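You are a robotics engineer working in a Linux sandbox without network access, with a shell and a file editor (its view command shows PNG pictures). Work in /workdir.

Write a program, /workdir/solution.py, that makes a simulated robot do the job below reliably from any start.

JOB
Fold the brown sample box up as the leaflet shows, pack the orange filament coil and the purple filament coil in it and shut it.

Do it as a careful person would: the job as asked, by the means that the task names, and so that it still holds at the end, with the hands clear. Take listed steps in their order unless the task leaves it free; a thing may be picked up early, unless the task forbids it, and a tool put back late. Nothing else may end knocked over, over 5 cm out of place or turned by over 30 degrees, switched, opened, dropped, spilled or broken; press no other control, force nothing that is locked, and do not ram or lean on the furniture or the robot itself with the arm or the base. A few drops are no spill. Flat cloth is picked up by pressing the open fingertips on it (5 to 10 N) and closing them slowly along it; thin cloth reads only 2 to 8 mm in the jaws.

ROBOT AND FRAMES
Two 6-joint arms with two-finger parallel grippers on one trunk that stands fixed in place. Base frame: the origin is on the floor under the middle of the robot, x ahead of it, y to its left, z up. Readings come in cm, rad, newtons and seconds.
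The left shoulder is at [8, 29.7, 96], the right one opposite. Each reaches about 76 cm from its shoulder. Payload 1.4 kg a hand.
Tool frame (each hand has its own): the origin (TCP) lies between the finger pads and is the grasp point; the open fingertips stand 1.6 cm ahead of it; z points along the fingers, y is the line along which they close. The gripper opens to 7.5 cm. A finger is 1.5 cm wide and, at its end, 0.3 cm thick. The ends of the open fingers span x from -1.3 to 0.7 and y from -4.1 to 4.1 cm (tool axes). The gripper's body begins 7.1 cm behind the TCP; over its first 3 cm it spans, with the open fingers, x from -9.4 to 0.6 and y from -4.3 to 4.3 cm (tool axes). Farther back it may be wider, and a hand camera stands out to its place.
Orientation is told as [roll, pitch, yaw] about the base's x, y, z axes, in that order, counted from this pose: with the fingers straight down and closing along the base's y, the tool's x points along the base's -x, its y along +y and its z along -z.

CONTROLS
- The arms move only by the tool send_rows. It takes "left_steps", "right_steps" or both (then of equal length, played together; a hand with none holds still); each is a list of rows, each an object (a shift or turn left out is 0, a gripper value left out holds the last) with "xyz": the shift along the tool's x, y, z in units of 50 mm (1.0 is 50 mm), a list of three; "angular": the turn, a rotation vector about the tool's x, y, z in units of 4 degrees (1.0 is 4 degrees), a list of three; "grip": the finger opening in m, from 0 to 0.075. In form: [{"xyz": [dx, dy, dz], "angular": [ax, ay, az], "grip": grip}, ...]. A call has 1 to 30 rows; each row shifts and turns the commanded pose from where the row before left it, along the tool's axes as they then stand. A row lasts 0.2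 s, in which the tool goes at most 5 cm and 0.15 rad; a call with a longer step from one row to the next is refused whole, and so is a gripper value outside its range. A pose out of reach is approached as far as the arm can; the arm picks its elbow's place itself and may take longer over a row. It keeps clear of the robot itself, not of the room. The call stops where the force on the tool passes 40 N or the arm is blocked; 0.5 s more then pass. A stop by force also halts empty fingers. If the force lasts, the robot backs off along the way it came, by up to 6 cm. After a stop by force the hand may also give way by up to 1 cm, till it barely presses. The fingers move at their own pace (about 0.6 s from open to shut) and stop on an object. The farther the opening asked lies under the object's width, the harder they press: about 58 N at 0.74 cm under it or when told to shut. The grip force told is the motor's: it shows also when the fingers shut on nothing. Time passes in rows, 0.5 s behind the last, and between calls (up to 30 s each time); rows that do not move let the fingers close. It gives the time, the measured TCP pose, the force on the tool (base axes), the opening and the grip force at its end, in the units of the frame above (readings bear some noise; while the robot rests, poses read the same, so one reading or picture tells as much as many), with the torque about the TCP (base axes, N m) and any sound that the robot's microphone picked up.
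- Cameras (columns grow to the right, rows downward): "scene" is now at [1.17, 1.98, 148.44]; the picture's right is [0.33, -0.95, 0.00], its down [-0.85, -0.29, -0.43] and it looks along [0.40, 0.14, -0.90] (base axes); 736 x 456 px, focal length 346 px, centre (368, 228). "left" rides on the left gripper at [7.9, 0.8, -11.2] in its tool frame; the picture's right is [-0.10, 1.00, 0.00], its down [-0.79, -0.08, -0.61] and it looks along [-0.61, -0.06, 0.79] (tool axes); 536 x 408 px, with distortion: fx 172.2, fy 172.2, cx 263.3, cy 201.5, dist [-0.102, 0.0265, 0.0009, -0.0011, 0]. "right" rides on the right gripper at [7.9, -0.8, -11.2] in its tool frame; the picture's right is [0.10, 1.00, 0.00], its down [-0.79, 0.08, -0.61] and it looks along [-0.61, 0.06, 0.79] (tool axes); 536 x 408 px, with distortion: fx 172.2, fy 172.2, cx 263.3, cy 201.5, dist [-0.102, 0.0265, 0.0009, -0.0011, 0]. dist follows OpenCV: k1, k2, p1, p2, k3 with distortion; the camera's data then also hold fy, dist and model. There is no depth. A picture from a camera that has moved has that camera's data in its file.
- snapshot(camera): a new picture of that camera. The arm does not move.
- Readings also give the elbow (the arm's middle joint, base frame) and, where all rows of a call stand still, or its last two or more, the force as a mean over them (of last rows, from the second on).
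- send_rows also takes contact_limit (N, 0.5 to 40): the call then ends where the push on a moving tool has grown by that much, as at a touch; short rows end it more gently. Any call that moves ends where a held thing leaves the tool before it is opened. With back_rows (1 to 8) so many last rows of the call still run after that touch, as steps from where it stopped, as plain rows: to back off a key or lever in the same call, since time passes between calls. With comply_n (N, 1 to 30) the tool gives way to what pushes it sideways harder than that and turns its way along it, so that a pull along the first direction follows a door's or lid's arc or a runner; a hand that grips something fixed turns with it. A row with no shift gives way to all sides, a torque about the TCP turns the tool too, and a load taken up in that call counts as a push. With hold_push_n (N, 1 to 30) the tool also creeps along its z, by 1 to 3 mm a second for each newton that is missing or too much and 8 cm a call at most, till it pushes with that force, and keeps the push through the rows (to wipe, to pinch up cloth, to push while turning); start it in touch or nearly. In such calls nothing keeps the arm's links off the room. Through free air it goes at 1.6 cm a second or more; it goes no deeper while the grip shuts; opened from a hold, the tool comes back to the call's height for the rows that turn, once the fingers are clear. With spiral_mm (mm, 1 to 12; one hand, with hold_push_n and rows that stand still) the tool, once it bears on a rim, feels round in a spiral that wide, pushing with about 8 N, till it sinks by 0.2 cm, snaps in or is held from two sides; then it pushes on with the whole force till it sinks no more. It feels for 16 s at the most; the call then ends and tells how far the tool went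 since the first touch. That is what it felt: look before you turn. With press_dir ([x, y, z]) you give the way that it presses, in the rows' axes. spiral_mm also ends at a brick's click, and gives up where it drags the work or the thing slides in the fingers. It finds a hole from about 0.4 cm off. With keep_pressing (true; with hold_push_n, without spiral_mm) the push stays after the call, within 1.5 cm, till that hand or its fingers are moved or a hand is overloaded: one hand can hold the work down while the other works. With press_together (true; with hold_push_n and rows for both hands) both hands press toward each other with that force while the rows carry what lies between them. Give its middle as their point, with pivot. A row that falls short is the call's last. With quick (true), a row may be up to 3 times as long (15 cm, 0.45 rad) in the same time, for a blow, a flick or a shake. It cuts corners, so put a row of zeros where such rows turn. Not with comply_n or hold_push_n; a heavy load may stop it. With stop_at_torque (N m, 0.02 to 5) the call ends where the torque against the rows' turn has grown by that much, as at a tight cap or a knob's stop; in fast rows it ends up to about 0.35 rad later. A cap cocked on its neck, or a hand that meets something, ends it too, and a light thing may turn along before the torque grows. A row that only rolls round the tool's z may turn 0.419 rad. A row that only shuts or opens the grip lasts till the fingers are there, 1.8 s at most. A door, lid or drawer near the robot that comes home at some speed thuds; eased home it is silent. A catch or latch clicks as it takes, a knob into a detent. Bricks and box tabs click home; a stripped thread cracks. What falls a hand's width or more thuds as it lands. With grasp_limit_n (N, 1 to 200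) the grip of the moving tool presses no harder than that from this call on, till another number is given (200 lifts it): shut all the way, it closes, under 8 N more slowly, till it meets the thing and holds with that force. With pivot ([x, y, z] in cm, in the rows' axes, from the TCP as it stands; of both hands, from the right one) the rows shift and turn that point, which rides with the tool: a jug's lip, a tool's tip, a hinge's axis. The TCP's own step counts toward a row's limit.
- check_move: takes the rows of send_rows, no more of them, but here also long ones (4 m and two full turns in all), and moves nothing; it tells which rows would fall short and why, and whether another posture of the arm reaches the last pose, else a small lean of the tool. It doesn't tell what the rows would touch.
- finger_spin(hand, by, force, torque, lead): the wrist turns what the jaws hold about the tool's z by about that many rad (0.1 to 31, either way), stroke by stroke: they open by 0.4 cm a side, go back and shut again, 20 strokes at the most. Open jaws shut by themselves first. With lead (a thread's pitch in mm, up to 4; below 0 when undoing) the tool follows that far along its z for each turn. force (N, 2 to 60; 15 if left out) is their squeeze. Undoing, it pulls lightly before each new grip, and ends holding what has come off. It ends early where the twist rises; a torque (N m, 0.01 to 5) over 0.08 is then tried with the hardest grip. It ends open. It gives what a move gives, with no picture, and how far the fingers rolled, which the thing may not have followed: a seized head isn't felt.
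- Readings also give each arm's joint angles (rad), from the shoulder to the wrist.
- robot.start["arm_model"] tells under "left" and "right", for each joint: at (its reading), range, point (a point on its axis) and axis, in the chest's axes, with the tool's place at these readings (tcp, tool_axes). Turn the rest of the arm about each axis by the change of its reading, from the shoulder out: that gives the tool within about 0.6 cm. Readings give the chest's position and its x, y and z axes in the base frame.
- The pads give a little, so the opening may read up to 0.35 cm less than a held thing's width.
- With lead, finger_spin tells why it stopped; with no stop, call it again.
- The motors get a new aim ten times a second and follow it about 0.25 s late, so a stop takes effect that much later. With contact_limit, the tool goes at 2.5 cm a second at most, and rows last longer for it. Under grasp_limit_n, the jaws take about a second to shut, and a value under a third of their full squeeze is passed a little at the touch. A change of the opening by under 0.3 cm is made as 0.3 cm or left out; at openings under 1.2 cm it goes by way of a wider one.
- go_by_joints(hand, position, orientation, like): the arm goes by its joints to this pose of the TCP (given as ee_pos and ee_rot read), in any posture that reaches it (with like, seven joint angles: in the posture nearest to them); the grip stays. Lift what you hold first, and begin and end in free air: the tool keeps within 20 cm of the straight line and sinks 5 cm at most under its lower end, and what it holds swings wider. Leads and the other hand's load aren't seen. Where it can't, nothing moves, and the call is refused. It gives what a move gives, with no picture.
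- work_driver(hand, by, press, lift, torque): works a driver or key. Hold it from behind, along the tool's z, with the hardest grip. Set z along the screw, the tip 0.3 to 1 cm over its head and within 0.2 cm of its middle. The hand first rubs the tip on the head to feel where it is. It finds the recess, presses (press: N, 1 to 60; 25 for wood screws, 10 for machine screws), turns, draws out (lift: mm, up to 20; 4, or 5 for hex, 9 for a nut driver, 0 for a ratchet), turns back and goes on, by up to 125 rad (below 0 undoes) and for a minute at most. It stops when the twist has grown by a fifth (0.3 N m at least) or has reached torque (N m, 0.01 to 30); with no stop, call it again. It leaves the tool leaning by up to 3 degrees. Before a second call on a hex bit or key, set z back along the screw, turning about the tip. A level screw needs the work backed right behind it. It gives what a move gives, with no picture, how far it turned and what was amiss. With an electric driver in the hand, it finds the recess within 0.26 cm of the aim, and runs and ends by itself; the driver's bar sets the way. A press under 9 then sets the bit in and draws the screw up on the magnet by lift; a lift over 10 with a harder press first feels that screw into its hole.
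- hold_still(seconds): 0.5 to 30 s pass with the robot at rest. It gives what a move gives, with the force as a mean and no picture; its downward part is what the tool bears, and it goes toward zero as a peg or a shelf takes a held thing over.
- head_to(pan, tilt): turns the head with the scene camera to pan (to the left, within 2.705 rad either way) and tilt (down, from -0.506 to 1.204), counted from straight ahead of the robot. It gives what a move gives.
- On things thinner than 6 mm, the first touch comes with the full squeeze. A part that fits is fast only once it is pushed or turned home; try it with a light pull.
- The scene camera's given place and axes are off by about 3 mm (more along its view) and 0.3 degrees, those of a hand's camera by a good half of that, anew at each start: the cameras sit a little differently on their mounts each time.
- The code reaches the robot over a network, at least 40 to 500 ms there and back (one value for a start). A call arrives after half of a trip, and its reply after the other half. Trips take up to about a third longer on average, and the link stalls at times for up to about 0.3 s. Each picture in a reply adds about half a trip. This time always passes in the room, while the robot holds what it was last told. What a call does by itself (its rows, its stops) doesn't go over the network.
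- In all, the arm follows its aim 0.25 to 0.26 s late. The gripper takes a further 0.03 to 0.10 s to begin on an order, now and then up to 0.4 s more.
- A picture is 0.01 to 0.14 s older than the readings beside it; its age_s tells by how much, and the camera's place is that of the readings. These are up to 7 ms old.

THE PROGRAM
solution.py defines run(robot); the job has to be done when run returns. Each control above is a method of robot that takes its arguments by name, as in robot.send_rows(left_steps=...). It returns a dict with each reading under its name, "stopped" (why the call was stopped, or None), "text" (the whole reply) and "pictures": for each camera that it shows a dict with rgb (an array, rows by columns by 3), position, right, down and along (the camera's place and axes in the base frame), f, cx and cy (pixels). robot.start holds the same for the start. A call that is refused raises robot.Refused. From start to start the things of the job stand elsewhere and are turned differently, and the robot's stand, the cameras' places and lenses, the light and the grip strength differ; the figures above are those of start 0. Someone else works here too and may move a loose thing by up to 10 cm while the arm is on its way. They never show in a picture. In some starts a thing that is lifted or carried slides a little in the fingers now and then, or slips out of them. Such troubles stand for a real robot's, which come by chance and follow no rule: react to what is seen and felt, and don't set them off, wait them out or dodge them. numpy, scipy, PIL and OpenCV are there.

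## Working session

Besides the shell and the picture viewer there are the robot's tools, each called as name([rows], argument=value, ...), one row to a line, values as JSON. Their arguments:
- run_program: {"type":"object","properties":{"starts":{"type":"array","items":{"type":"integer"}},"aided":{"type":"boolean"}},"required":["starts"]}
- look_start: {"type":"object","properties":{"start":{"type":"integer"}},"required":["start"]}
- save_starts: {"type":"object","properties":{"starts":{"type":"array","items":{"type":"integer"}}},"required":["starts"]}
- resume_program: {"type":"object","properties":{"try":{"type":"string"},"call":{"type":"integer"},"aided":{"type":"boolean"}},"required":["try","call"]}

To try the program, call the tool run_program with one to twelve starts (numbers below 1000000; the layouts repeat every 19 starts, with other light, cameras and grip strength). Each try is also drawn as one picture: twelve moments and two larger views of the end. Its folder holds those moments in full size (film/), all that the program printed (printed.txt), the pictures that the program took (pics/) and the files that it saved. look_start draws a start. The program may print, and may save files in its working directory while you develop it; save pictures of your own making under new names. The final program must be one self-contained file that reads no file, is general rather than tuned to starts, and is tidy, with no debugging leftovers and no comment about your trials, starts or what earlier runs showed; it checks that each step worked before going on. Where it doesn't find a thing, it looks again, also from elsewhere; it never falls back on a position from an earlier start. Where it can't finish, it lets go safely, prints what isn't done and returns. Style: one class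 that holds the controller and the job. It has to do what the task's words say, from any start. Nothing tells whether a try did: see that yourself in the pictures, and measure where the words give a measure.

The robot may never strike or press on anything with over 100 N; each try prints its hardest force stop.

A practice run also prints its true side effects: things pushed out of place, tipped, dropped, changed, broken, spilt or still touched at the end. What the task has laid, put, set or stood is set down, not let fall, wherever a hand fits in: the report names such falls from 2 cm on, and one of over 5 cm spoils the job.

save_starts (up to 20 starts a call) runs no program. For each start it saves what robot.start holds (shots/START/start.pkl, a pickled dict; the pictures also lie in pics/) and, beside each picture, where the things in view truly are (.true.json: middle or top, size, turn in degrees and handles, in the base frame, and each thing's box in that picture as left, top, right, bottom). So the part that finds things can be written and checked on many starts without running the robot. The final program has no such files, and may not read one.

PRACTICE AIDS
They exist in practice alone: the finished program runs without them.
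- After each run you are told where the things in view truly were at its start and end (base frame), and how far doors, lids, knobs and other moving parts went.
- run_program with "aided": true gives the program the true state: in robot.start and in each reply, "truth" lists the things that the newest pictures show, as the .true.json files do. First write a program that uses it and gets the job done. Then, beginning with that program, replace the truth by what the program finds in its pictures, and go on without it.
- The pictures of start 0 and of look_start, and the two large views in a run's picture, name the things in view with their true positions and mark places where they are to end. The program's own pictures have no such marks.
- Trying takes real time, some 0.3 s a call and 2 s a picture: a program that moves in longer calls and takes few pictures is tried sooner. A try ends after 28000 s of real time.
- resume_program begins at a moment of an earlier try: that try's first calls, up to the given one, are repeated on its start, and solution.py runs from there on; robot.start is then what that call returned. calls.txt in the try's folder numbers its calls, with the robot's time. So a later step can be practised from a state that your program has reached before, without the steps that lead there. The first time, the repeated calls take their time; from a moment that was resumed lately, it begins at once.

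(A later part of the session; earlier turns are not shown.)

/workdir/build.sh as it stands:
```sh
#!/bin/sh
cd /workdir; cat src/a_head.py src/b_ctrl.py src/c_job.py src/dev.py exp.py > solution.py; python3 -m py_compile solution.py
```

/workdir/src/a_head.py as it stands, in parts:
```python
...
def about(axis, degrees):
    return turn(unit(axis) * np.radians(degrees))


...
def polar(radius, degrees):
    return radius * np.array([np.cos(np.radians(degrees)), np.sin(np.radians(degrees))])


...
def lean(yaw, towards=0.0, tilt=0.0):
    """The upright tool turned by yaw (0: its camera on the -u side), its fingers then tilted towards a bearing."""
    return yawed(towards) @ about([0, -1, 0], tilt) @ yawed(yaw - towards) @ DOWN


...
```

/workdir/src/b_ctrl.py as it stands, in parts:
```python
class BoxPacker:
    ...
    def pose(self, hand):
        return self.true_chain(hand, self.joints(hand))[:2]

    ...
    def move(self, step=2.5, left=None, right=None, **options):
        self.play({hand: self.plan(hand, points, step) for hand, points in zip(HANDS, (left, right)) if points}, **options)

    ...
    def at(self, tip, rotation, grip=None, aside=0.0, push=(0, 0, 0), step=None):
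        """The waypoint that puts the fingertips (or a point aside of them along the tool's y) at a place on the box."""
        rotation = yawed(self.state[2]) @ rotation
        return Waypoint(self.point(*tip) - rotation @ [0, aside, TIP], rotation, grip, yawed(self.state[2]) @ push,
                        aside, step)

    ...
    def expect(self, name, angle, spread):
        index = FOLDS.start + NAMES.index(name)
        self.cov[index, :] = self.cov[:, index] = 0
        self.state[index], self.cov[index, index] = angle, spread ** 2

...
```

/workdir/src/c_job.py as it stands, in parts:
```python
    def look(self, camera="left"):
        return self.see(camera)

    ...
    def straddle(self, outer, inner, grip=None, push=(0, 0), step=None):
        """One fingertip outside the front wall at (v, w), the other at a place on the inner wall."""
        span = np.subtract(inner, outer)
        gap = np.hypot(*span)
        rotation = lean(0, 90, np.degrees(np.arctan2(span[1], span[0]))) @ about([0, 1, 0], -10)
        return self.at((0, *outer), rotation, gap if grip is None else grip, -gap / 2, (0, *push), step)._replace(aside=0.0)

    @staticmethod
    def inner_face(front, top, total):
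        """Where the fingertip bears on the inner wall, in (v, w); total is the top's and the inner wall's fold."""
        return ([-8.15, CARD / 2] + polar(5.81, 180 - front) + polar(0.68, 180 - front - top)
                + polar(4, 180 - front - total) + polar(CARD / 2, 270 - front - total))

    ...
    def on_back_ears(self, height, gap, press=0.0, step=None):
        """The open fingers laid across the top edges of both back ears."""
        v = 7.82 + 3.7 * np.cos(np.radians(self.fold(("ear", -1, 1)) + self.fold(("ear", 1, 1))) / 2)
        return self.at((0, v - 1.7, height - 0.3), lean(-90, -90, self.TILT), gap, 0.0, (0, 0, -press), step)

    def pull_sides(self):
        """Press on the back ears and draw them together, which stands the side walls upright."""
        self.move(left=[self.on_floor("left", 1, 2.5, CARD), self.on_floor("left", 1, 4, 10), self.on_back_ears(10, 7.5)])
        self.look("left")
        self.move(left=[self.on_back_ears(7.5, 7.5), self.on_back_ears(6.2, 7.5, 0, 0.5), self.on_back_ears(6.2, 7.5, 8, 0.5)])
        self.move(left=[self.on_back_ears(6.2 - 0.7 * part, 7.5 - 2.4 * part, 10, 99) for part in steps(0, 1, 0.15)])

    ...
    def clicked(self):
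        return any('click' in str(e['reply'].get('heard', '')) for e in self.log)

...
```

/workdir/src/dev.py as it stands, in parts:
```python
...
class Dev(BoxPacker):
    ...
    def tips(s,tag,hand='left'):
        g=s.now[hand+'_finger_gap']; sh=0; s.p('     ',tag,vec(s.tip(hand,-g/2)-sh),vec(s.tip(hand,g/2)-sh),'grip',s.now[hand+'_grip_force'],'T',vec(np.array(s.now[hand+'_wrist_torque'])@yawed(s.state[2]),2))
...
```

```bash
cd /workdir && cat src/a_head.py
```

```text
"""Fold a flat mailer box, pack two filament coils in it and shut it.

Lengths are in cm. The box frame has its origin on the table under the middle of the box's floor:
u runs towards the far side wall, v towards the lid, w up. Side -1 is near the robot, side +1 far.
"""
import re
from collections import namedtuple
from contextlib import suppress
from types import SimpleNamespace

import cv2
import numpy as np
from scipy.spatial.transform import Rotation

TABLE = 74.0
CARD = 0.3
TIP = 1.6  # the fingertips stand this far ahead of the TCP
HANDS = ("left", "right")
DOWN = np.diag([-1.0, 1.0, -1.0])
JOINTS = [0, 1, 3, 4, 5, 6]
FINGERS = np.array([(x, side * (0.3 + 0.28 * back), -back)  # corners of the shut fingers' end, from their tips
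                    for back in (0, 1.3) for x in (0.7, -0.8 - 0.6 * back) for side in (-1, 1)])


def unit(vector):
    vector = np.asarray(vector, float)
    return vector / np.maximum(np.linalg.norm(vector, axis=-1, keepdims=True), 1e-9)


def turn(rotvec):
    """The rotation matrix of a rotation vector."""
    return cv2.Rodrigues(np.asarray(rotvec, float))[0]


def rotvec(matrix):
    return Rotation.from_matrix(matrix).as_rotvec()


def about(axis, degrees):
    return turn(unit(axis) * np.radians(degrees))


def yawed(degrees):
    return about([0, 0, 1], degrees)


def polar(radius, degrees):
    return radius * np.array([np.cos(np.radians(degrees)), np.sin(np.radians(degrees))])


def steps(start, end, most):
    """Evenly spaced values after start up to end, at most so far apart."""
    return np.linspace(start, end, int(abs(end - start) / most) + 2)[1:]


def nearest_rotation(matrix):
    left, _, right = np.linalg.svd(np.asarray(matrix, float))
    return left @ right


def box_panels():
    """name: (parent, a point on the crease, the crease's axis, outline), all on the flat blank."""
    def mirrored(half):
        return half + [(-u, v) for u, v in reversed(half)]

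    panels = {
        "floor": (None, (0, 0), (1, 0), mirrored([(7.65, -8.15), (7.65, 8.15)])),
        "front": ("floor", (0, -8.15), (-1, 0), mirrored([(7.65, -13.96), (7.65, -8.15)])),
        "top": ("front", (0, -13.96), (-1, 0), mirrored([(7.35, -14.64), (7.35, -13.96)])),
        "inner": ("top", (0, -14.64), (-1, 0), mirrored([(7.15, -20.25), (7.3, -14.64)])),
        "back": ("floor", (0, 8.15), (1, 0), mirrored([(7.65, 8.15), (7.65, 13.97)])),
        "lid": ("back", (0, 13.97), (1, 0), mirrored([(7.2, 13.97), (7.2, 29.29)])),
        "flap": ("lid", (0, 29.29), (1, 0), mirrored([(6.75, 29.29), (5.6, 34.3)])),
    }
    side = [(7.65, -7.82), (13.45, -7.82), (13.45, 7.82), (7.65, 7.82)]
    ear = [(7.95, 7.82), (13.25, 7.82), (13.25, 12.1), (12.2, 13.72), (7.95, 13.72)]
    wing = [(7.2, 14.55), (8.2, 14.7), (9.3, 15.4), (10.9, 17.4), (12.2, 19.9), (12.2, 26.6), (7.2, 28.6)]
    for s in (-1, 1):
        panels["side", s] = ("floor", (7.65 * s, 0), (0, -s), [(s * u, v) for u, v in side])
        panels["wing", s] = ("lid", (7.2 * s, 0), (0, -s), [(s * u, v) for u, v in wing])
        for end in (-1, 1):
            panels["ear", s, end] = (("side", s), (0, 7.82 * end), (end, 0), [(s * u, end * v) for u, v in ear])
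    return panels


PANELS = box_panels()


def panel_frames(folds):
    """name: (rotation, shift) that carry a point of the flat blank's mid-plane into the box frame."""
    frames = {None: (np.eye(3), np.array([0, 0, CARD / 2]))}
    for name, (parent, point, axis, _) in PANELS.items():
        rotation, shift = frames[parent]
        fold = about([*axis, 0], folds.get(name, 0.0))
        point = np.array([*point, 0.0])
        frames[name] = (rotation @ fold, shift + rotation @ (point - fold @ point))
    return frames


def panel_sides(name):
    """The start, end and outward normal of each side of a panel's outline."""
    corners = np.array(PANELS[name][3], float)
    ends = np.roll(corners, -1, 0)
    normals = unit((ends - corners)[:, ::-1])  * [1, -1]
    normals *= np.sign(((corners - corners.mean(0)) * normals).sum(1))[:, None]
    return corners, ends, normals


def edge_samples(spacing):
    """Points along cut edges and creases: panel, point, direction, outward normal, is a crease."""
    def on_crease(name, point):
        _, origin, axis, outline = PANELS[name]
        off = np.subtract(outline + [point], origin)
        across, along = off @ [axis[1], -axis[0]], off @ axis
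        hinged = along[:-1][np.abs(across[:-1]) < 0.01]
        return name != "floor" and abs(across[-1]) < 0.01 and hinged.min() < along[-1] < hinged.max()

    found = []
    for index, name in enumerate(PANELS):
        children = [child for child in PANELS if PANELS[child][0] == name]
        for start, end, normal in zip(*panel_sides(name)):
            length = np.linalg.norm(end - start)
            count = int(length / spacing)
            for part in (np.arange(count) + 0.5) / max(count, 1):
                point = start + part * (end - start)
                if not any(on_crease(child, point) for child in children):
                    found.append((index, [*point, 0], [*unit(end - start), 0], [*normal, 0], on_crease(name, point)))
    return [np.array(column) for column in zip(*found)]


SIDES = {name: panel_sides(name) for name in PANELS}
SAMPLES = edge_samples(0.9)
NAMES = list(PANELS)
CARRIED = np.eye(len(NAMES), dtype=bool)  # [panel, crease]: folding that crease moves that panel
for _index, _name in enumerate(NAMES[1:], 1):
    CARRIED[_index] |= CARRIED[NAMES.index(PANELS[_name][0])]

# The estimate: the box's x, y and yaw, the folds (degrees), and for each arm its errors
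# (six joint zeros in rad, the base's shift, the camera's shift on its mount), then the head camera's shift and turn.
BOX = slice(0, 3)
FOLDS = slice(3, 3 + len(NAMES))
ERRORS = {"left": slice(FOLDS.stop, FOLDS.stop + 12), "right": slice(FOLDS.stop + 12, FOLDS.stop + 24)}
HEAD = slice(FOLDS.stop + 24, FOLDS.stop + 30)
SIZE = HEAD.stop
JOINT_FRICTION = np.array([0.006, 0.020, 0.016, 0.032, 0.016, 0.019])  # rad that a joint trails its command
JOINT_STIFFNESS = np.array([8000, 8000, 8000, 760, 760, 760])  # N cm per rad
MOST_LEAD = 13  # a command farther than this from the tool counts as a blocked arm
Waypoint = namedtuple("Waypoint", "position rotation grip push aside step")
Row = namedtuple("Row", "joints grip push aside miss")

# Where the left hand works on the panels that it raises from the table: a point on the crease, the bearing
# away from it, the panel's width, the tool's yaw, and how far the tool may roll there.
Crease = namedtuple("Crease", "place bearing width yaw roll")
CREASES = {"flap": Crease((0, 29.29), 90, 5.0, 0, 60), "inner": Crease((-2, -14.55), -90, 5.7, 0, 45),
           **{("side", s): Crease((7.65 * s, 3), 90 - 90 * s, 5.8, -90, 55) for s in (-1, 1)},
           **{("wing", s): Crease((7.2 * s, 23), 90 - 90 * s, 5.0, -90, 60) for s in (-1, 1)}}


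def camera_of(picture):
    axes = nearest_rotation(np.array([picture["right"], picture["down"], picture["along"]]).T)
    return SimpleNamespace(position=np.array(picture["position"], float), axes=axes, f=picture["f"],
                           centre=np.array([picture["cx"], picture["cy"]]), rgb=picture["rgb"],
                           dist=np.array(picture.get("dist", np.zeros(5)), float))


def project(camera, points):
    local = (points - camera.position) @ camera.axes
    depth = np.maximum(local[..., 2], 1e-3)
    x, y = local[..., 0] / depth, local[..., 1] / depth
    r2 = np.minimum(x * x + y * y, 20)
    k1, k2, p1, p2, k3 = camera.dist
    gain = 1 + r2 * (k1 + r2 * (k2 + r2 * k3))
    return camera.centre + camera.f * np.stack([x * gain + 2 * p1 * x * y + p2 * (r2 + 2 * x * x),
                                                y * gain + 2 * p2 * x * y + p1 * (r2 + 2 * y * y)], -1)


def colour_features(rgb):
    """Brightness, redness and greenness on a log scale, so that the light's strength drops out."""
    log = np.log(cv2.GaussianBlur(rgb.astype(np.float32), (0, 0), 0.6) + 12)
    red, green, blue = cv2.split(log)
    return cv2.merge([(red + green + blue) / 3, 2 * (red - blue), 3 * green - 1.5 * (red + blue)])


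def placed_panels(state):
    """Rotation and shift of every panel in the base frame."""
    frames = panel_frames(dict(zip(NAMES, state[FOLDS])))
    yaw = yawed(state[2])
    return (np.array([yaw @ frames[name][0] for name in NAMES]),
            np.array([yaw @ frames[name][1] + [state[0], state[1], TABLE] for name in NAMES]))


def edge_profiles(camera, features, state, reach, panels=None):
    """For each edge sample in view: how much the picture looks like that edge, reach pixels to either side."""
    rotations, shifts = placed_panels(state)
    chosen = slice(None) if panels is None else panels[SAMPLES[0]]
    panel, point, along, outward, crease = (column[chosen] for column in SAMPLES)
    point, along, outward = (np.einsum("nij,nj->ni", rotations[panel], v) for v in (point, along, outward))
    point += shifts[panel]
    view = unit(camera.position - point)
    distance = np.linalg.norm(camera.position - point, axis=1)
    seen = view @ camera.axes[:, 2] < -0.3
    for index, name in enumerate(NAMES):
        start, eye = (point - shifts[index]) @ rotations[index], (camera.position - shifts[index]) @ rotations[index]
        part = start[:, 2] / (start[:, 2] - eye[2] + 1e-9)
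        hit = start[:, :2] + part[:, None] * (eye[:2] - start[:, :2])
        corners, _, normals = SIDES[name]
        inside = ((hit[:, None] - corners) * normals).sum(2).max(1) < 0.3
        seen &= ~(inside & (np.abs(start[:, 2]) > 0.2) & (part > 0) & (part < 1) & (panel != index))
    face = rotations[panel][:, :, 2]
    rim = point + face * np.sign((face * view).sum(1))[:, None] * CARD / 2
    point = np.where((((outward * view).sum(1) > 0) & ~crease)[:, None], point, rim)
    pixel = project(camera, point)
    seen &= (pixel > 5).all(1) & (pixel < np.array(features.shape[1::-1]) - 5).all(1)
    if seen.sum() < 3:
        return None
    panel, point, along, outward, crease, rim, pixel, distance = (
        v[seen] for v in (panel, point, along, outward, crease, rim, pixel, distance))
    tangent = unit(project(camera, point + 0.1 * along) - pixel)
    normal = tangent[:, ::-1] * [1, -1]
    normal *= np.sign(((project(camera, point + 0.1 * outward) - pixel) * normal).sum(1) + 1e-9)[:, None]
    thickness = np.abs(((project(camera, rim) - pixel) * normal).sum(1))
    scale = np.clip(0.13 * camera.f / distance, 0.75, 2.0)
    offsets = np.arange(-reach, reach + 0.01, 0.5)
    smear = (np.linspace(-2.4, 2.4, 5) * scale[:, None])[:, None, :, None] * tangent[:, None, None]

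    def colours(aside):
        grid = pixel[:, None, None] + (offsets + aside[:, None])[:, :, None, None] * normal[:, None, None] + smear
        taken = cv2.remap(features, grid.reshape(len(pixel), -1, 2).astype(np.float32), None, cv2.INTER_LINEAR,
                          borderMode=cv2.BORDER_REPLICATE)
        return taken.reshape(len(pixel), len(offsets), 5, 3).mean(2)

    inner, middle, outer = (colours(k * (thickness + 1.5 * scale)) for k in (-1, 0, 1))
    before, after = colours(-3 * scale)[..., 0], colours(3 * scale)[..., 0]
    cut = np.linalg.norm(inner - outer, axis=2) + 2 * np.maximum(np.minimum(inner, outer) - middle, 0)[..., 0]
    groove = 2.5 * np.maximum((before + after) / 2 - middle[..., 0] - np.abs(before - after) / 4, 0)
    flat = crease & (np.abs(state[FOLDS])[panel] < 20)
    response = np.sqrt(np.where(flat[:, None], groove, cut)) * ((inner[..., 1] > 0.25) & (outer[..., 1] > 0.15))
    slope = np.stack([((project(camera, point + 0.01 * e) - pixel) * normal).sum(1) / 0.01 for e in np.eye(3)], 1)
    hinges = [(shifts[i] + rotations[i] @ [*PANELS[name][1], 0], rotations[i] @ [*PANELS[name][2], 0])
              for i, name in enumerate(NAMES)]
    by_state = np.zeros((len(pixel), FOLDS.stop))
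    by_state[:, :2] = slope[:, :2]
    by_state[:, 2] = np.radians(np.cross(point - [state[0], state[1], 0], slope)[:, 2])
    for index, (origin, axis) in enumerate(hinges[1:], 1):
        by_state[:, FOLDS.start + index] = np.radians(np.cross(point - origin, slope) @ axis) * CARRIED[panel, index]
    by_camera = -np.hstack([slope, np.cross(point - camera.position, slope)])
    return SimpleNamespace(panel=panel, pixel=pixel, normal=normal, offsets=offsets, response=response,
                           by_state=by_state, by_camera=by_camera)


def arm_of(start, hand):
    model, chest = start["arm_model"][hand], np.array(start["chest position"])
    return SimpleNamespace(at=np.array(model["at"])[JOINTS], limits=np.array(model["range"])[JOINTS],
                           points=np.array(model["point"])[JOINTS] + chest, axes=unit(np.array(model["axis"])[JOINTS]),
                           tcp=np.array(model["tcp"]) + chest, tool=nearest_rotation(np.array(model["tool_axes"]).T))


def forward(arm, joints):
    """The TCP, the tool's axes, and a point on and the direction of each joint's axis."""
    rotation, shift, points, axes = np.eye(3), np.zeros(3), [], []
    for point, axis, angle in zip(arm.points, arm.axes, joints - arm.at):
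        points.append(rotation @ point + shift)
        axes.append(rotation @ axis)
        rotation = rotation @ turn(axis * angle)
        shift = points[-1] - rotation @ point
    return rotation @ arm.tcp + shift, rotation @ arm.tool, np.array(points), np.array(axes)


def jacobian(point, points, axes):
    arms = point - points
    return np.vstack([(axes[:, [1, 2, 0]] * arms[:, [2, 0, 1]] - axes[:, [2, 0, 1]] * arms[:, [1, 2, 0]]).T, axes.T])


def inverse(arm, position, rotation, joints, low, high):
    """Joint angles between low and high for a pose, and by how much (cm) they miss it."""
    weights = np.array([1, 1, 1, 12, 12, 12])
    for _ in range(40):
        tcp, tool, points, axes = forward(arm, joints)
        error = np.r_[position - tcp, cv2.Rodrigues(rotation @ tool.T)[0][:, 0]] * weights
        if error @ error < 1e-4:
            break
        slope = jacobian(tcp, points, axes) * weights[:, None]
        step = np.linalg.solve(slope.T @ slope + 0.5 * np.eye(6), slope.T @ error)
        stuck = ((joints <= low) & (step < 0)) | ((joints >= high) & (step > 0))
        if stuck.any():
            slope[:, stuck] = 0
            step = np.linalg.solve(slope.T @ slope + 0.5 * np.eye(6), slope.T @ error)
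        if np.abs(step).max() < 2e-4:
            break
        joints = np.clip(joints + step * min(1, 0.4 / np.abs(step).max()), low, high)
    return joints, np.linalg.norm(error)


def sag(arm, joints):
    """How far the hand's weight bends the wrist joints beyond their readings."""
    _, tool, points, axes = forward(arm, joints)
    moment = np.cross(points[5] - points, [0, 0, -1.0]) + np.cross(2.2 * tool[:, 2], [0, 0, -1.0])
    return (moment * axes).sum(1) * [0, 0, 0, 0.0025, 0.0025, 0]


def lean(yaw, towards=0.0, tilt=0.0):
    """The upright tool turned by yaw (0: its camera on the -u side), its fingers then tilted towards a bearing."""
    return yawed(towards) @ about([0, -1, 0], tilt) @ yawed(yaw - towards) @ DOWN


class Halted(Exception):
    """A move ended before its last row."""


class Stuck(Exception):
    """The job cannot go on."""
```

```bash
cd /workdir && cat src/b_ctrl.py; sed -n 290,302p src/c_job.py
```

```text
class BoxPacker:
    def __init__(self, robot):
        self.robot = robot
        self.now = robot.start
        self.arms = {hand: arm_of(robot.start, hand) for hand in HANDS}
        self.state = np.zeros(SIZE)
        spread = np.zeros(SIZE)
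        for hand in HANDS:
            spread[ERRORS[hand]] = [0.025, 0.025, 0.025, 0.05, 0.05, 0.05, 0.5, 0.5, 0.3, 0.12, 0.12, 0.12]
        spread[HEAD] = [0.25, 0.25, 0.35, 0.004, 0.004, 0.004]
        self.cov = np.diag(spread ** 2)
        self.sent = {hand: self.read_pose(hand) for hand in HANDS}
        self.aim = {hand: self.joints(hand) for hand in HANDS}
        self.lead = {hand: np.zeros(6) for hand in HANDS}
        self.grip = {hand: 7.5 for hand in HANDS}
        self.push = {hand: np.zeros(3) for hand in HANDS}
        self.bias = {hand: np.zeros(6) for hand in HANDS}
        self.unsure = {hand: True for hand in HANDS}

    # ---- arms ----

    def joints(self, hand):
        return np.array(self.now[hand + "_joint angles"])[JOINTS]

    def read_pose(self, hand):
        return (np.array(self.now[hand + "_ee_pos"], float),
                Rotation.from_euler("xyz", self.now[hand + "_ee_rot"]).as_matrix() @ DOWN)

    def true_chain(self, hand, joints, state=None):
        """forward() for these readings, with the arm's estimated errors."""
        errors = (self.state if state is None else state)[ERRORS[hand]]
        tcp, tool, points, axes = forward(self.arms[hand], joints + errors[:6] + sag(self.arms[hand], joints))
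        return tcp + errors[6:9], tool, points + errors[6:9], axes

    def pose(self, hand):
        return self.true_chain(hand, self.joints(hand))[:2]

    def aimed(self, hand):
        return self.true_chain(hand, self.aim[hand])[:2]

    def solve(self, hand, position, rotation, joints=None):
        """The readings at which the tool truly has this pose, and by how much it is missed."""
        arm, errors = self.arms[hand], self.state[ERRORS[hand]]
        joints = self.aim[hand] if joints is None else joints
        offset = errors[:6] + sag(arm, joints)
        low, high = arm.limits[:, 0] + 0.05, arm.limits[:, 1] - 0.05
        low[2] = 0.42
        joints, miss = inverse(arm, position - errors[6:9], rotation, joints + offset, low + offset, high + offset)
        return joints - offset, miss

    def plan(self, hand, waypoints, usual):
        """The rows along straight lines through the waypoints."""
        (position, rotation), joints = self.aimed(hand), self.aim[hand]
        grip, push, rows = self.grip[hand], self.push[hand], []
        for goal in waypoints:
            twist = rotvec(goal.rotation @ rotation.T)
            goal_grip = grip if goal.grip is None else goal.grip
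            step = goal.step or usual
            count = int(max(1, np.ceil(max(np.linalg.norm(goal.position - position) / step,
                                           np.linalg.norm(twist) / min(0.11, 0.07 * step),
                                           np.linalg.norm(goal.push - push) / 4, abs(goal_grip - grip) / 2.0))))
            count = 1 if step > 50 else count
            for part in np.arange(1, count + 1) / count:
                joints, miss = self.solve(hand, position + part * (goal.position - position),
                                          turn(part * twist) @ rotation, joints)
                rows.append(Row(joints, grip + part * (goal_grip - grip), push + part * (goal.push - push), goal.aside, miss))
            position, rotation, grip, push = goal.position, goal.rotation, goal_grip, goal.push
        return rows

    def command(self, hand, row):
        """The pose to command for a row: the soft joints are led by their friction and by the wanted push."""
        arm = self.arms[hand]
        tcp, tool, points, axes = forward(arm, row.joints)
        slope = jacobian(tcp + tool @ [0, row.aside, TIP], points, axes)[:3]
        bias = row.push @ slope / JOINT_STIFFNESS
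        bias *= MOST_LEAD / max(np.linalg.norm(slope @ bias), MOST_LEAD)
        self.lead[hand] = np.clip(self.lead[hand] + (row.joints + bias - self.aim[hand] - self.bias[hand]) / 0.008, -1, 1)
        self.aim[hand], self.bias[hand], self.grip[hand], self.push[hand] = row.joints, bias, row.grip, row.push
        joints = np.clip(row.joints + bias + self.lead[hand] * JOINT_FRICTION, *(arm.limits + [0.01, -0.01]).T)
        return forward(arm, joints)[:2]

    def subdivided(self, targets):
        """The commanded poses and grips, with more put between those that are too far apart for one row."""
        poses, dense = dict(self.sent), []
        for target in targets:
            moves = {hand: (position - poses[hand][0], rotvec(poses[hand][1].T @ rotation))
                     for hand, (position, rotation, _) in target.items()}
            count = int(max(max(np.linalg.norm(shift) / 4.9, np.linalg.norm(twist) / 0.147)
                            for shift, twist in moves.values())) + 1
            dense += [{hand: (poses[hand][0] + part * shift, poses[hand][1] @ turn(part * twist), target[hand][2])
                       for hand, (shift, twist) in moves.items()} for part in np.arange(1, count + 1) / count]
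            poses.update(dense[-1])
        return dense

    def send(self, targets, **options):
        """One call of send_rows."""
        rows = {hand + "_steps": [] for hand in targets[0]}
        for target in targets:
            for hand, (position, rotation, grip) in target.items():
                before, axes = self.sent[hand]
                rows[hand + "_steps"].append({"xyz": ((position - before) @ axes / 5).tolist(),
                                              "angular": (np.degrees(rotvec(axes.T @ rotation)) / 4).tolist(),
                                              "grip": float(np.clip(grip / 100, 0, 0.075))})
                self.sent[hand] = (position, rotation)
        self.now = self.robot.send_rows(**rows, **options)

    def play(self, plans, **options):
        """Send the planned rows. Card is meant to slide in the jaws, so that halts nothing."""
        targets = [{hand: (*self.command(hand, rows[min(index, len(rows) - 1)]), self.grip[hand])
                    for hand, rows in plans.items()} for index in range(max(map(len, plans.values())))]
        while targets:
            targets = self.subdivided(targets)
            batch, targets = targets[:30], targets[30:]
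            meant = {hand: (*self.sent[hand], self.grip[hand]) for hand in HANDS}
            self.send(batch, **options)
            stopped, short = self.now["stopped"], re.search(r"as far as the arm can: rows? (\d+)", self.now["text"])
            if stopped:
                self.sent = {hand: self.read_pose(hand) for hand in HANDS}
                self.unsure = {hand: True for hand in HANDS}
            elif short:
                self.sent.update({hand: batch[int(short[1]) - 1][hand][:2] for hand in plans})
                self.unsure.update({hand: True for hand in plans})
            if stopped and "left the tool" in stopped:
                row = int(re.search(r"stopped in row (\d+)", self.now["text"])[1])
                pressing = {hand: meant[hand] for hand in HANDS if self.push[hand].any()}
                targets = [{**pressing, **target} for target in batch[min(row, len(batch) - 1):] + targets]
            elif stopped or short:
                for hand in HANDS if stopped else plans:
                    self.aim[hand] = self.joints(hand)
                    self.lead[hand], self.bias[hand], self.push[hand] = np.zeros(6), np.zeros(6), np.zeros(3)
                    self.grip[hand] = min(self.now[hand + "_finger_gap"], 7.5) if hand in plans else self.grip[hand]
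                raise Halted(stopped or "out of reach")

    def anchor(self, hand):
        """In free air: command the present pose anew, so that the commanded pose is known again."""
        position, rotation = self.read_pose(hand)
        self.now = self.robot.go_by_joints(hand=hand, position=position.tolist(), orientation=self.now[hand + "_ee_rot"],
                                           like=self.now[hand + "_joint angles"])
        self.sent[hand], self.aim[hand], self.unsure[hand] = (position, rotation), self.joints(hand), False
        self.lead[hand], self.bias[hand], self.push[hand] = np.zeros(6), np.zeros(6), np.zeros(3)

    def move(self, step=2.5, left=None, right=None, **options):
        self.play({hand: self.plan(hand, points, step) for hand, points in zip(HANDS, (left, right)) if points}, **options)

    def swing(self, **goals):
        """Go through free air by the joints."""
        plans, ends = {}, {}
        for hand, goal in goals.items():
            if self.unsure[hand]:
                self.anchor(hand)
            ends[hand] = self.solve(hand, goal.position, goal.rotation)
        count = int(max(np.abs(joints - self.aim[hand]).max() for hand, (joints, _) in ends.items()) / 0.08) + 2
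        for hand, (joints, miss) in ends.items():
            grip = self.grip[hand] if goals[hand].grip is None else goals[hand].grip
            plans[hand] = [Row(self.aim[hand] + part * (joints - self.aim[hand]), grip, np.zeros(3), 0.0, miss)
                           for part in np.arange(1, count + 1) / count]
        self.play(plans)

    def back_off(self, hand, grip):
        """After a halt: open so wide and go up into free air."""
        for _ in range(3):
            position, rotation = self.aimed(hand)
            rise = np.array([0, 0, max(TABLE + 12 - position[2], 1.5)])
            with suppress(Halted):
                self.move(**{hand: [Waypoint(position + part * rise, rotation, grip, np.zeros(3), 0.0, 1.5)
                                    for part in (0.05, 0.1, 1)]})
                break
        self.anchor(hand)

    # ---- the box frame ----

    def point(self, u, v, w):
        return yawed(self.state[2]) @ [u, v, w] + [self.state[0], self.state[1], TABLE]

    def local(self, point):
        return (point - self.point(0, 0, 0)) @ yawed(self.state[2])

    def at(self, tip, rotation, grip=None, aside=0.0, push=(0, 0, 0), step=None):
        """The waypoint that puts the fingertips (or a point aside of them along the tool's y) at a place on the box."""
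        rotation = yawed(self.state[2]) @ rotation
        return Waypoint(self.point(*tip) - rotation @ [0, aside, TIP], rotation, grip, yawed(self.state[2]) @ push,
                        aside, step)

    @staticmethod
    def above(x, y, height, rotation, grip=None, step=None):
        """The waypoint that puts the fingertips so high over a place on the table."""
        return Waypoint([x, y, TABLE + height] - rotation[:, 2] * TIP, rotation, grip, np.zeros(3), 0.0, step)

    def tip(self, hand, aside=0.0):
        position, rotation = self.pose(hand)
        return self.local(position + rotation @ [0, aside, TIP])

    def fold(self, name):
        return self.state[FOLDS.start + NAMES.index(name)]

    def expect(self, name, angle, spread):
        index = FOLDS.start + NAMES.index(name)
        self.cov[index, :] = self.cov[:, index] = 0
        self.state[index], self.cov[index, index] = angle, spread ** 2

    def loosen(self, shift, yaw):
        self.cov[BOX, BOX] += np.diag([shift, shift, yaw]) ** 2

    # ---- seeing ----

    def picture(self, name):
        return camera_of(self.robot.snapshot(camera=name)["pictures"][name])

    def corrected(self, name, camera, state):
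        """The camera where it truly is by this state, and how its shift and turn depend on the state.

        Six more entries behind the state hold what the arm's errors do not explain in this one picture."""
        slope = np.hstack([np.zeros((6, SIZE)), np.eye(6)])
        position, axes = camera.position, camera.axes
        if name in HANDS:
            read_tcp, read_tool = forward(self.arms[name], self.joints(name))[:2]
            tcp, tool, points, joint_axes = self.true_chain(name, self.joints(name), state)
            position = tcp + tool @ ((position - read_tcp) @ read_tool + state[ERRORS[name]][9:])
            axes = tool @ read_tool.T @ axes
            slope[:, ERRORS[name]] = np.hstack([jacobian(position, points, joint_axes),
                                                np.vstack([np.hstack([np.eye(3), tool]), np.zeros((3, 6))])])
        else:
            position, axes = position + state[HEAD][:3], turn(state[HEAD][3:]) @ axes
            slope[:, HEAD] = np.eye(6)
        moved = {"position": position + state[SIZE:SIZE + 3], "axes": turn(state[SIZE + 3:]) @ axes}
        return SimpleNamespace(**{**vars(camera), **moved}), slope

    def track(self, name, camera, slack=1):
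        """Fit the box's edges to a picture and update the estimate; gives the share of edges that were found."""
        features = colour_features(camera.rgb)
        prior = np.r_[self.state, np.zeros(6)]
        cov = np.diag(np.r_[np.zeros(SIZE), np.repeat([0.12 * slack, 0.006 * slack] if name in HANDS else [0.02, 0.0003], 3) ** 2] + 1e-8)
        cov[:SIZE, :SIZE] += self.cov
        information = np.linalg.inv(cov)
        state = prior.copy()
        spreads = np.sqrt(np.diag(cov)[FOLDS])

        def look(reach, panels=None):
            view, slope = self.corrected(name, camera, state)
            edges = edge_profiles(view, features, state, reach, panels)
            if edges is not None:
                edges.slope = edges.by_camera @ slope
                edges.slope[:, :FOLDS.stop] += edges.by_state
            return edges

        sure = ~(CARRIED & (spreads > 4)).any(1)
        edges = look(1, sure)
        if edges is not None:
            rigid = cov.copy()
            rigid[FOLDS, :] = rigid[:, FOLDS] = 0
            doubt = np.sqrt(np.percentile(np.einsum("ni,ij,nj->n", edges.slope, rigid, edges.slope), 75))
            if doubt > 2:
                state += self.best_guess(look(min(int(3 * doubt) + 3, 45), sure), rigid)
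        for index in np.flatnonzero(spreads > 4):
            sure = ~(CARRIED & (spreads > 4) & (np.arange(len(NAMES)) > index)).any(1)
            angles = state[FOLDS.start + index] + np.arange(-9 * spreads[index], 4.01 * spreads[index], 2.5)
            scores = []
            for angle in angles[angles > -4]:
                state[FOLDS.start + index] = angle
                edges = look(2, CARRIED[:, index] & sure)
                found = 0 if edges is None else (np.minimum(edges.response.max(1), 0.7) - 0.3)[edges.response.any(1)].sum()
                scores.append(found - min(0.15 * ((angle - prior[FOLDS.start + index]) / spreads[index]) ** 2, 1.2))
            state[FOLDS.start + index] = angles[angles > -4][np.argmax(scores)]
        for reach in (8, 5, 4, 3, 3):
            edges = look(reach)
            if edges is None:
                return 0.0
            response = np.maximum(edges.response - 0.12 - (reach > 5) * np.median(edges.response, 1, keepdims=True), 0)
            step = np.zeros(len(state))
            for width in reach / np.array([2, 2, 3]):
                expected = edges.slope @ step
                peak = (response * np.exp(-(edges.offsets - expected[:, None]) ** 2 / (2 * max(width, 1.5) ** 2))).argmax(1)
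                near = response ** 4 * (np.abs(edges.offsets - edges.offsets[peak][:, None]) < 1.6)
                offset = near @ edges.offsets / (near.sum(1) + 1e-12)
                weight = np.minimum(response[np.arange(len(peak)), peak] / 0.2, 1)
                weight = weight / (1 + ((offset - expected) / max(width / 2, 0.7)) ** 2)
                total = edges.slope.T @ (edges.slope * weight[:, None]) / 4 + information
                step = np.linalg.solve(total, edges.slope.T @ (weight * offset) / 4 - information @ (state - prior))
            state += step
        counted = edges.response.any(1)
        self.found = dict(zip(NAMES, np.bincount(edges.panel, weight > 0.4, len(NAMES))))
        self.fit = (self.corrected(name, camera, state)[0], state, edges, offset, weight)
        share = (weight > 0.4).sum() / (counted.sum() + 20)
        if share > 0.4:
            self.state, self.cov = state[:SIZE], np.linalg.inv(total)[:SIZE, :SIZE]
        return share

    @staticmethod
    def best_guess(edges, cov):
        """The step within a wide uncertainty that lays most edges on something like them."""
        random = np.random.default_rng(0)
        values, vectors = np.linalg.eigh(cov)
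        root = vectors * np.sqrt(np.maximum(values, 0))
        _, strengths, directions = np.linalg.svd(edges.slope @ root, full_matrices=False)
        basis = root @ directions[:6].T
        slope = edges.slope @ basis
        strengths = np.maximum(strengths[:basis.shape[1]] / np.sqrt(len(slope)), 1e-3)
        response = np.maximum(np.minimum(edges.response, 0.7) - np.median(edges.response, 1, keepdims=True), 0)
        guesses = random.normal(size=(6000, basis.shape[1])) * 1.3
        for blur, keep in ((4, 150), (3, 60), (2, 20), (1, 5), (0.7, 1)):
            smooth = cv2.GaussianBlur(response, (0, 0), sigmaX=2 * blur, sigmaY=1e-3) * np.sqrt(blur + 1)
            index = np.rint((guesses @ slope.T - edges.offsets[0]) * 2).astype(int).clip(0, len(edges.offsets) - 1)
            score = smooth[np.arange(len(slope)), index].sum(1) - 0.3 * (guesses ** 2).sum(1)
            best = guesses[np.argsort(-score)[:keep]]
            guesses = np.repeat(best, 3000 // keep, 0)
            guesses = np.vstack([best, guesses + random.normal(size=guesses.shape) * np.minimum(0.5 * blur / strengths, 0.5)])
        return basis @ best[0]

    def see(self, name):
        return self.track(name, self.picture(name))
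        self.expect("top", 20, 3)
        self.review("inner", 27, 4, 0.5)

    def on_inner(self, u, radius, grip, step=None, front=0.0, roll=None, force=0.0):
        """The right jaws across the inner wall, so far up it; it stands on the front wall's end and leans by roll towards the lid."""
        roll = self.fold("top") + self.fold("inner") - 93 if roll is None else roll
        out, up = polar(5.81, front) + polar(0.68, front + 25) + polar(radius, 90 + roll)
        return self.at((u, -8.15 - out, CARD / 2 + up), lean(0, -90, roll) @ about([0, 1, 0], -12 if u else -22), grip,
                       0.0, (0, *polar(force, 90 - front)), step)

    def take_inner(self, u):
        clear = self.on_inner(u, 8, 4.5)
        self.swing(right=clear._replace(position=clear.position + [0, 0, 6]))
```

```bash
cd /workdir && python3 tr.py 056_start12 30 52; echo; python3 tr.py 056_start12 150 180
```

```text
#30 L(-2.0,-13.6,5.5) d(-0.1,-0.4,0.1) F(-6,6,-1) g7.5 inner=29
#31 see l 0.63 err(-0.1,-0.2,-0.1)
#32 L(-2.0,-11.5,9.0) d(-0.2,0.4,0) F(6,-4,0) g7.5
PRIED 32
#33 L(-2.0,-13.9,0.3) d(0.2,-0.4,0) F(-2,-2,18) g0.7 top=14 inner=74
TEXT stopped in row 20 (left hand): the held thing left the tool; CMD=MEAS
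#35 L(-2.0,-13.3,0.2) d(0.6,0.3,0) F(-2,-2,17) g2.1 top=3 inner=58 box(38.1,20.9,0.4)
touch (-1.4,-14.1,0) (-1.4,-12.0,0.3) grip 1.6 T (0.21,0.10,0.12)
#36 L(-2.0,-13.1,0.6) d(0.5,0.9,-0.1) F(1,-3,20) g1.0 top=13 inner=87
#37 L(-2.0,-13.9,0.3) d(0.6,1.4,0) F(2,-2,19) g0.2 top=3 inner=80
#38 L(-2.0,-13.9,0.4) d(0.6,0.9,0.1) F(-1,7,19) g0.2 top=57 inner=90 box(38.4,19.5,0.7)
#39 L(-2.0,-14.0,0.3) d(0.8,-0.1,0.2) F(-2,2,11) g0.2 top=25 inner=81 box(38.6,18.8,0.4)
#40 L(-2.0,-13.9,0.3) d(1.0,0.2,0.1) F(2,-3,18) g0.4 top=30 inner=60
#41 L(-2.0,-13.9,0.4) d(0.7,0.6,0) F(-1,4,19) g0.3 top=91
#42 L(-2.0,-14.0,0.3) d(0.9,-0.1,0.3) F(-2,2,11) g0.3 top=58 inner=51 box(38.8,18.4,0.4)
#43 L(-2.0,-14.0,0.3) d(0.2,-0.3,0.8) F(-2,2,0) g0.3 inner=46 box(38.3,18.5,-0.2) tilt1
#44 L(-2.0,-14.0,0.3) d(0.5,0,0.5) F(-5,4,4) g0.3  box(38.3,16.5,0.2)
#45 L(-2.0,-14.4,8.0) d(0,0.1,-0.1) F(1,0,-1) g3.8 top=47
#47 see l 0.72 err(-0.1,-0.3,-0.4) top:60/47 inner:33/47
#49 L(-2.0,-14.6,0.8) d(0,0.6,-0.1) F(-4,1,15) g7.5 top=0 inner=11
#50 L(-2.0,-12.9,8.5) d(0.4,-0.4,0.2) F(0,1,-2) g4.0 top=16 inner=27 box(38.4,16.1,0.4)
#51 see l 0.61 err(-0.2,0.0,-0.1)
CREASED 51
#52 L(-10.4,2.9,8.8) d(0.1,-0.1,-0.1) F(4,-3,0) g7.5

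#150 L(0,12.0,10.0) d(0.1,0,0.1) F(0,-1,-2) g0.0  box(39.0,8.3,2.0)
#151 L(0.9,4.0,10.0) d(-0.2,-0.1,-0.1) F(-4,1,1) g0.0
#152 see l 0.68 err(-0.1,0.0,0.2)
#153 L(1.0,2.5,0.3) d(0,0.2,0.3) F(-2,-1,9) g0.0
#154 L(1.0,2.5,0.3) d(-0.2,0.5,-0.1) F(-1,0,23) g0.0
#155 R(-0.2,-20.4,11.8) d(0,-0.2,-0.3) F(5,1,-1) g4.5
#156 see r 0.62 err(-0.1,-0.1,0.1)
#157 R(0,-17.3,2.8) d(-0.1,-0.2,-0.4) F(0,-2,3) g0.2
#158 R(0,-7.0,9.8) d(0.1,0.9,0) F(-5,-11,-2) g0.2 top=11 inner=13 Sn=79 EnF=92 Sf=76 EfF=92 front=91
#159 R(0,-13.1,12.7) d(-0.2,-0.2,0) F(-1,0,-3) g4.5 top=21 inner=31 EnF=79 EfF=77 front=42
LIFTED 159
#160 R(0,-18.8,6.0) d(-0.2,-0.3,-0.6) F(1,0,1) g6.0
#161 see r 0.53 err(-0.1,0.0,-0.3) front:31/42 top:16/21
#162 R(0,-6.3,6.2) d(0.1,-0.5,0.4) F(-5,-7,6) g6.3 inner=36 EnF=103 EfF=101 front=93
raised (0.1,-8.3,3.8) (0.1,-5.4,9.4) grip 0.0 T (-0.25,0.06,0.06)
#163 R(0,-6.1,4.7) d(0.2,-0.7,0.5) F(-4,-7,8) g6.3 top=17 inner=60 EnF=94
RAISED 163
#164 L(0,6.6,9.7) d(-0.2,0.1,-0.2) F(-5,-2,1) g7.5 top=24 inner=64
#165 see l 0.54 err(0.0,-0.1,-0.2) top:41/24 inner:43/64 EnF:79/95 EfF:77/101
#166 L(0,6.6,5.9) d(-0.1,0.4,-0.3) F(-2,-2,12) g7.5 top=27 Sf=79
#167 L(0,6.6,5.2) d(0,2.0,-1.1) F(-1,2,17) g5.1 top=51 Sn=92 EnF=89 EnB=57 Sf=92 EfF=89 EfB=52 front=79 box(39.0,8.0,1.8) tilt1
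#168 R(0,-6.1,3.7) d(-0.4,-0.9,-0.4) F(-4,-4,6) g5.1 top=46 inner=79 EnB=52 EfB=41
#169 R(0,-6.2,3.3) d(-0.3,-0.8,-0.1) F(-5,-4,7) g4.5 top=28 inner=102 front=83
TEXT stopped in row 6 (right hand): the held thing left the tool; CMD=MEAS
#171 R(0,-6.6,2.8) d(-0.5,-0.7,-0.8) F(-3,-2,3) g3.6 top=47 front=87
#172 R(0,-7.1,2.4) d(-0.7,-0.5,-0.9) F(-6,-4,2) g2.4 top=53 inner=111 box(38.9,7.8,1.6) tilt1
#173 R(0,-7.7,2.2) d(0,-0.4,1.0) F(-7,-13,8) g1.7 top=63 inner=117 Sn=88 EnB=56 Sf=89 EfB=35 front=90 back=3 lid=4 box(39.3,7.9,4.0) tilt7
#174 R(0,-7.8,2.4) d(-0.4,-0.4,-1.6) F(6,5,0) g0.9 EnB=46 back=0 lid=0 box(38.8,8.0,3.3)
#175 R(0,-7.8,2.4) d(-0.4,-0.4,-1.6) F(4,5,1) g0.9
#176 R(0,-7.8,2.4) d(-0.4,-0.4,-1.5) F(5,4,1) g0.8
#177 L(0,6.6,9.7) d(0.2,0.4,-0.2) F(0,0,-3) g6.0 EnB=64 EfB=58
LOCK 177 False
#178 R(0,-7.8,9.0) d(-0.3,-0.4,-0.7) F(-1,0,-3) g3.0 top=52 inner=106 box(39.0,6.7,3.1) tilt10
Traceback (most recent call last):
File "solution.py", line 1235, in run
try: experiment(d)
~~~~~~~~~~^^^
File "solution.py", line 1293, in experiment
prelude(d); lidwork(d,{12:90,16:84}.get(START,90))
~~~~~~~^^^
File "solution.py", line 1276, in prelude
if not d.clicked(): d.leave_front(); raise Stuck('no click')
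^^^^^^^^^^^^^^^^^^^^^^^
<run_path>.Stuck: no click
```

```bash
cd /workdir && cp src/c_job.py c_job_056.py && cp exp.py exp_056.py && python3 - <<'E'
s=open('src/c_job.py').read()
s=s.replace("def inner_face(front, top, total):","def inner_face(front, top, total, radius=4.0):").replace("+ polar(4, 180 - front - total) +","+ polar(radius, 180 - front - total) +")
open('src/c_job.py','w').write(s)
E
cat > exp.py <<'E'
RESUME=('056_start12',162)
def experiment(d):
    d.use_truth=True; d.TILT=55; d.X=38
    def st(h,top,total,r,H,P,step=0.4):
        inner=d.inner_face(90,top,total,r)
        h=max(h,inner[1]-(inner[0]+8.3)*np.tan(np.radians(min(180-total,64))))
        return d.straddle((-8.3,h),inner,None,(H,-P),step)
    d.move(right=[st(3,25,60,3,2,1),st(2.6,28,66,2.1,0,4)]); d.tips('slid','right')
    d.expect("front", 88, 2); d.expect("top", 28, 3); d.expect("inner", 40, 6)
    d.pull_sides(); d.tips('pulled','right')
    P=5
    for h,top,total,r,H in ((2.4,40,78,2,4),(2.4,50,90,2,5),(2.2,62,102,2,6),(2.1,75,115,2,6),(2,85,128,2,6),(2,92,138,2.1,6),(2,95,148,2.3,5),(2,95,160,2.7,4),(2,92,170,3.1,3),(2,90,178,3.4,2)):
        wp=st(h,top,total,r,H,P); d.move(right=[wp]); d.tips(f'total {total} P {P:.1f}','right')
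        err=(d.pose('right')[0]-wp.position)[2]
        P=np.clip(P+2.5*err+(1 if total<130 else 0),3,17)
    for squeeze in (12, 25, 60):
        if not d.clicked():
            d.move(right=[d.straddle((-8.3, 2.4), (-7.3, 2.4), 0, (1, -P), 0.3)] * 4, grasp_limit_n=squeeze)
    print('clicked',d.clicked())
    d.move(left=[d.on_back_ears(6.5, 6), d.on_back_ears(10, 6)], grasp_limit_n=200)
    for name in ("front", "top", "inner", ("ear", -1, -1), ("ear", 1, -1), ("side", -1), ("side", 1)): d.expect(name, 89.5, 1)
    for side in (-1, 1): d.expect(("ear", side, 1), 65, 8)
    if not d.clicked():
        # left presses on the top while the pinch is eased
        def top(h,P=0,step=None): return d.at((-5,-7.75,h),lean(0,-90,45)@about([0,1,0],25),0,0.0,(0,0,-P),step)
        d.move(left=[d.at((-4,0,11),lean(0,-90,45),0),top(8)]); d.look()
        d.move(left=[top(6.3,0,.6),top(6.1,8)])
        for P in (14,19):
            d.move(left=[top(6.0,P)]); d.move(right=[d.straddle((-8.3, 2.4), (-7.1, 2.4), None, (0, -4), 0.3)]*4)
            d.move(right=[d.straddle((-8.3, 2.4), (-7.3, 2.4), 0, (0, -8), 0.3)] * 4)
        print('clicked',d.clicked())
E
sh build.sh
```

```text
(no output)
```

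resume_program(try="056_start12", call=162, aided=true)

```text
start 12: the program ran to its end; ended at 412 s after 20 calls; force stops 1, the hardest at 40 N; side effects: sample box front is still touched; sample box inner is still touched; picture: runs/057_start12/film.png
truly, at the start (base frame, cm): brown sample box middle [36.4, 14.1, 74.2], turned -5.0 degrees; orange filament coil middle [32.3, -21.4, 74.8], turned 78.0 degrees; brown sample box inside top [36.4, 14.3, 74.3], turned -5.0 degrees; purple filament coil middle [61.8, -16.3, 74.8], turned -154.0 degrees; brown sample box left side middle [25.9, 15.0, 74.2], turned to -0.0 degrees (shut 90.0, open 0.0); brown sample box left front ear middle [25.0, 4.3, 74.2], turned to 0.0 degrees (shut 90.0, open 0.0); brown sample box front wall middle [35.5, 3.1, 74.2], turned to 0.0 degrees (shut 90.0, open 0.0); brown sample box wall top middle [35.2, -0.1, 74.2], turned to -0.0 degrees (shut 90.0, open 0.0); brown sample box inner wall middle [35.0, -3.3, 74.2], turned to -0.0 degrees (shut 90.0, open 0.0); brown sample box left back ear middle [26.8, 25.7, 74.2], turned to -0.0 degrees (shut 90.0, open 0.0); brown sample box back wall middle [37.3, 25.2, 74.2], turned to -0.1 degrees (shut 90.0, open 0.0); brown sample box right side middle [46.9, 13.3, 74.2], turned to -0.0 degrees (shut 90.0, open 0.0); brown sample box right front ear middle [46.0, 2.5, 74.2], turned to 0.0 degrees (shut 90.0, open 0.0); brown sample box right back ear middle [47.8, 24.0, 74.2], turned to -0.0 degrees (shut 90.0, open 0.0); brown sample box lid middle [38.2, 35.7, 74.2], turned to 0.0 degrees (shut 90.0, open 0.0); brown sample box left lid wing middle [28.8, 36.8, 74.2], turned to -0.0 degrees (shut 90.0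, open 0.0)
truly, at the end (base frame, cm): brown sample box middle [39.3, 8.1, 74.2], turned 1.0 degrees; orange filament coil middle [32.3, -21.4, 74.8], turned 78.0 degrees; brown sample box inside top [39.3, 8.2, 74.3], turned 1.0 degrees; purple filament coil middle [61.8, -16.3, 74.8], turned -154.0 degrees; brown sample box inner wall middle [39.5, 0.5, 77.4], turned to 118.8 degrees (shut 90.0, open 0.0); brown sample box front wall middle [39.5, -0.1, 77.1], turned to 90.4 degrees (shut 90.0, open 0.0); brown sample box wall top middle [39.5, 0.3, 80.1], turned to 60.7 degrees (shut 90.0, open 0.0); brown sample box left front ear middle [34.8, 0.2, 77.0], turned to 90.0 degrees (shut 90.0, open 0.0); brown sample box right front ear middle [44.1, 0.3, 77.0], turned to 90.0 degrees (shut 90.0, open 0.0); brown sample box left side middle [31.7, 7.9, 77.1], turned to 91.5 degrees (shut 90.0, open 0.0); brown sample box right side middle [46.9, 8.2, 77.1], turned to 91.5 degrees (shut 90.0, open 0.0); brown sample box left back ear middle [34.2, 17.1, 77.0], turned to 64.3 degrees (shut 90.0, open 0.0); brown sample box right back ear middle [44.1, 17.3, 77.0], turned to 63.7 degrees (shut 90.0, open 0.0); brown sample box back wall middle [39.1, 19.1, 74.2], turned to 0.0 degrees (shut 90.0, open 0.0); brown sample box lid middle [38.9, 29.7, 74.2], turned to -0.0 degrees (shut 90.0, open 0.0); brown sample box left lid wing middle [29.5, 29.9, 74.2], turned to 0.1 degrees (shut 90.0, open 0.0)
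truly, parts that move: brown sample box left side turns from 90 (shut) to 0 (open) degrees: -0 at the start, -0 to 143.6 on the way, 91.5 at the end; brown sample box left front ear turns from 90 (shut) to 0 (open) degrees: 0 at the start, -19.5 to 151.1 on the way, 90 at the end; brown sample box front wall turns from 90 (shut) to 0 (open) degrees: 0 at the start, -1.2 to 93.1 on the way, 90.4 at the end; brown sample box wall top turns from 90 (shut) to 0 (open) degrees: -0 at the start, -0.6 to 91 on the way, 60.7 at the end; brown sample box inner wall turns from 90 (shut) to 0 (open) degrees: -0 at the start, -0 to 119 on the way, 118.8 at the end; brown sample box left back ear turns from 90 (shut) to 0 (open) degrees: -0 at the start, -19.4 to 159.2 on the way, 64.3 at the end; brown sample box back wall turns from 90 (shut) to 0 (open) degrees: -0.1 at the start, -1.3 to 0.7 on the way, 0 at the end; brown sample box right side turns from 90 (shut) to 0 (open) degrees: -0 at the start, -0 to 139.7 on the way, 91.5 at the end
clicked False
EXCEPTION
```

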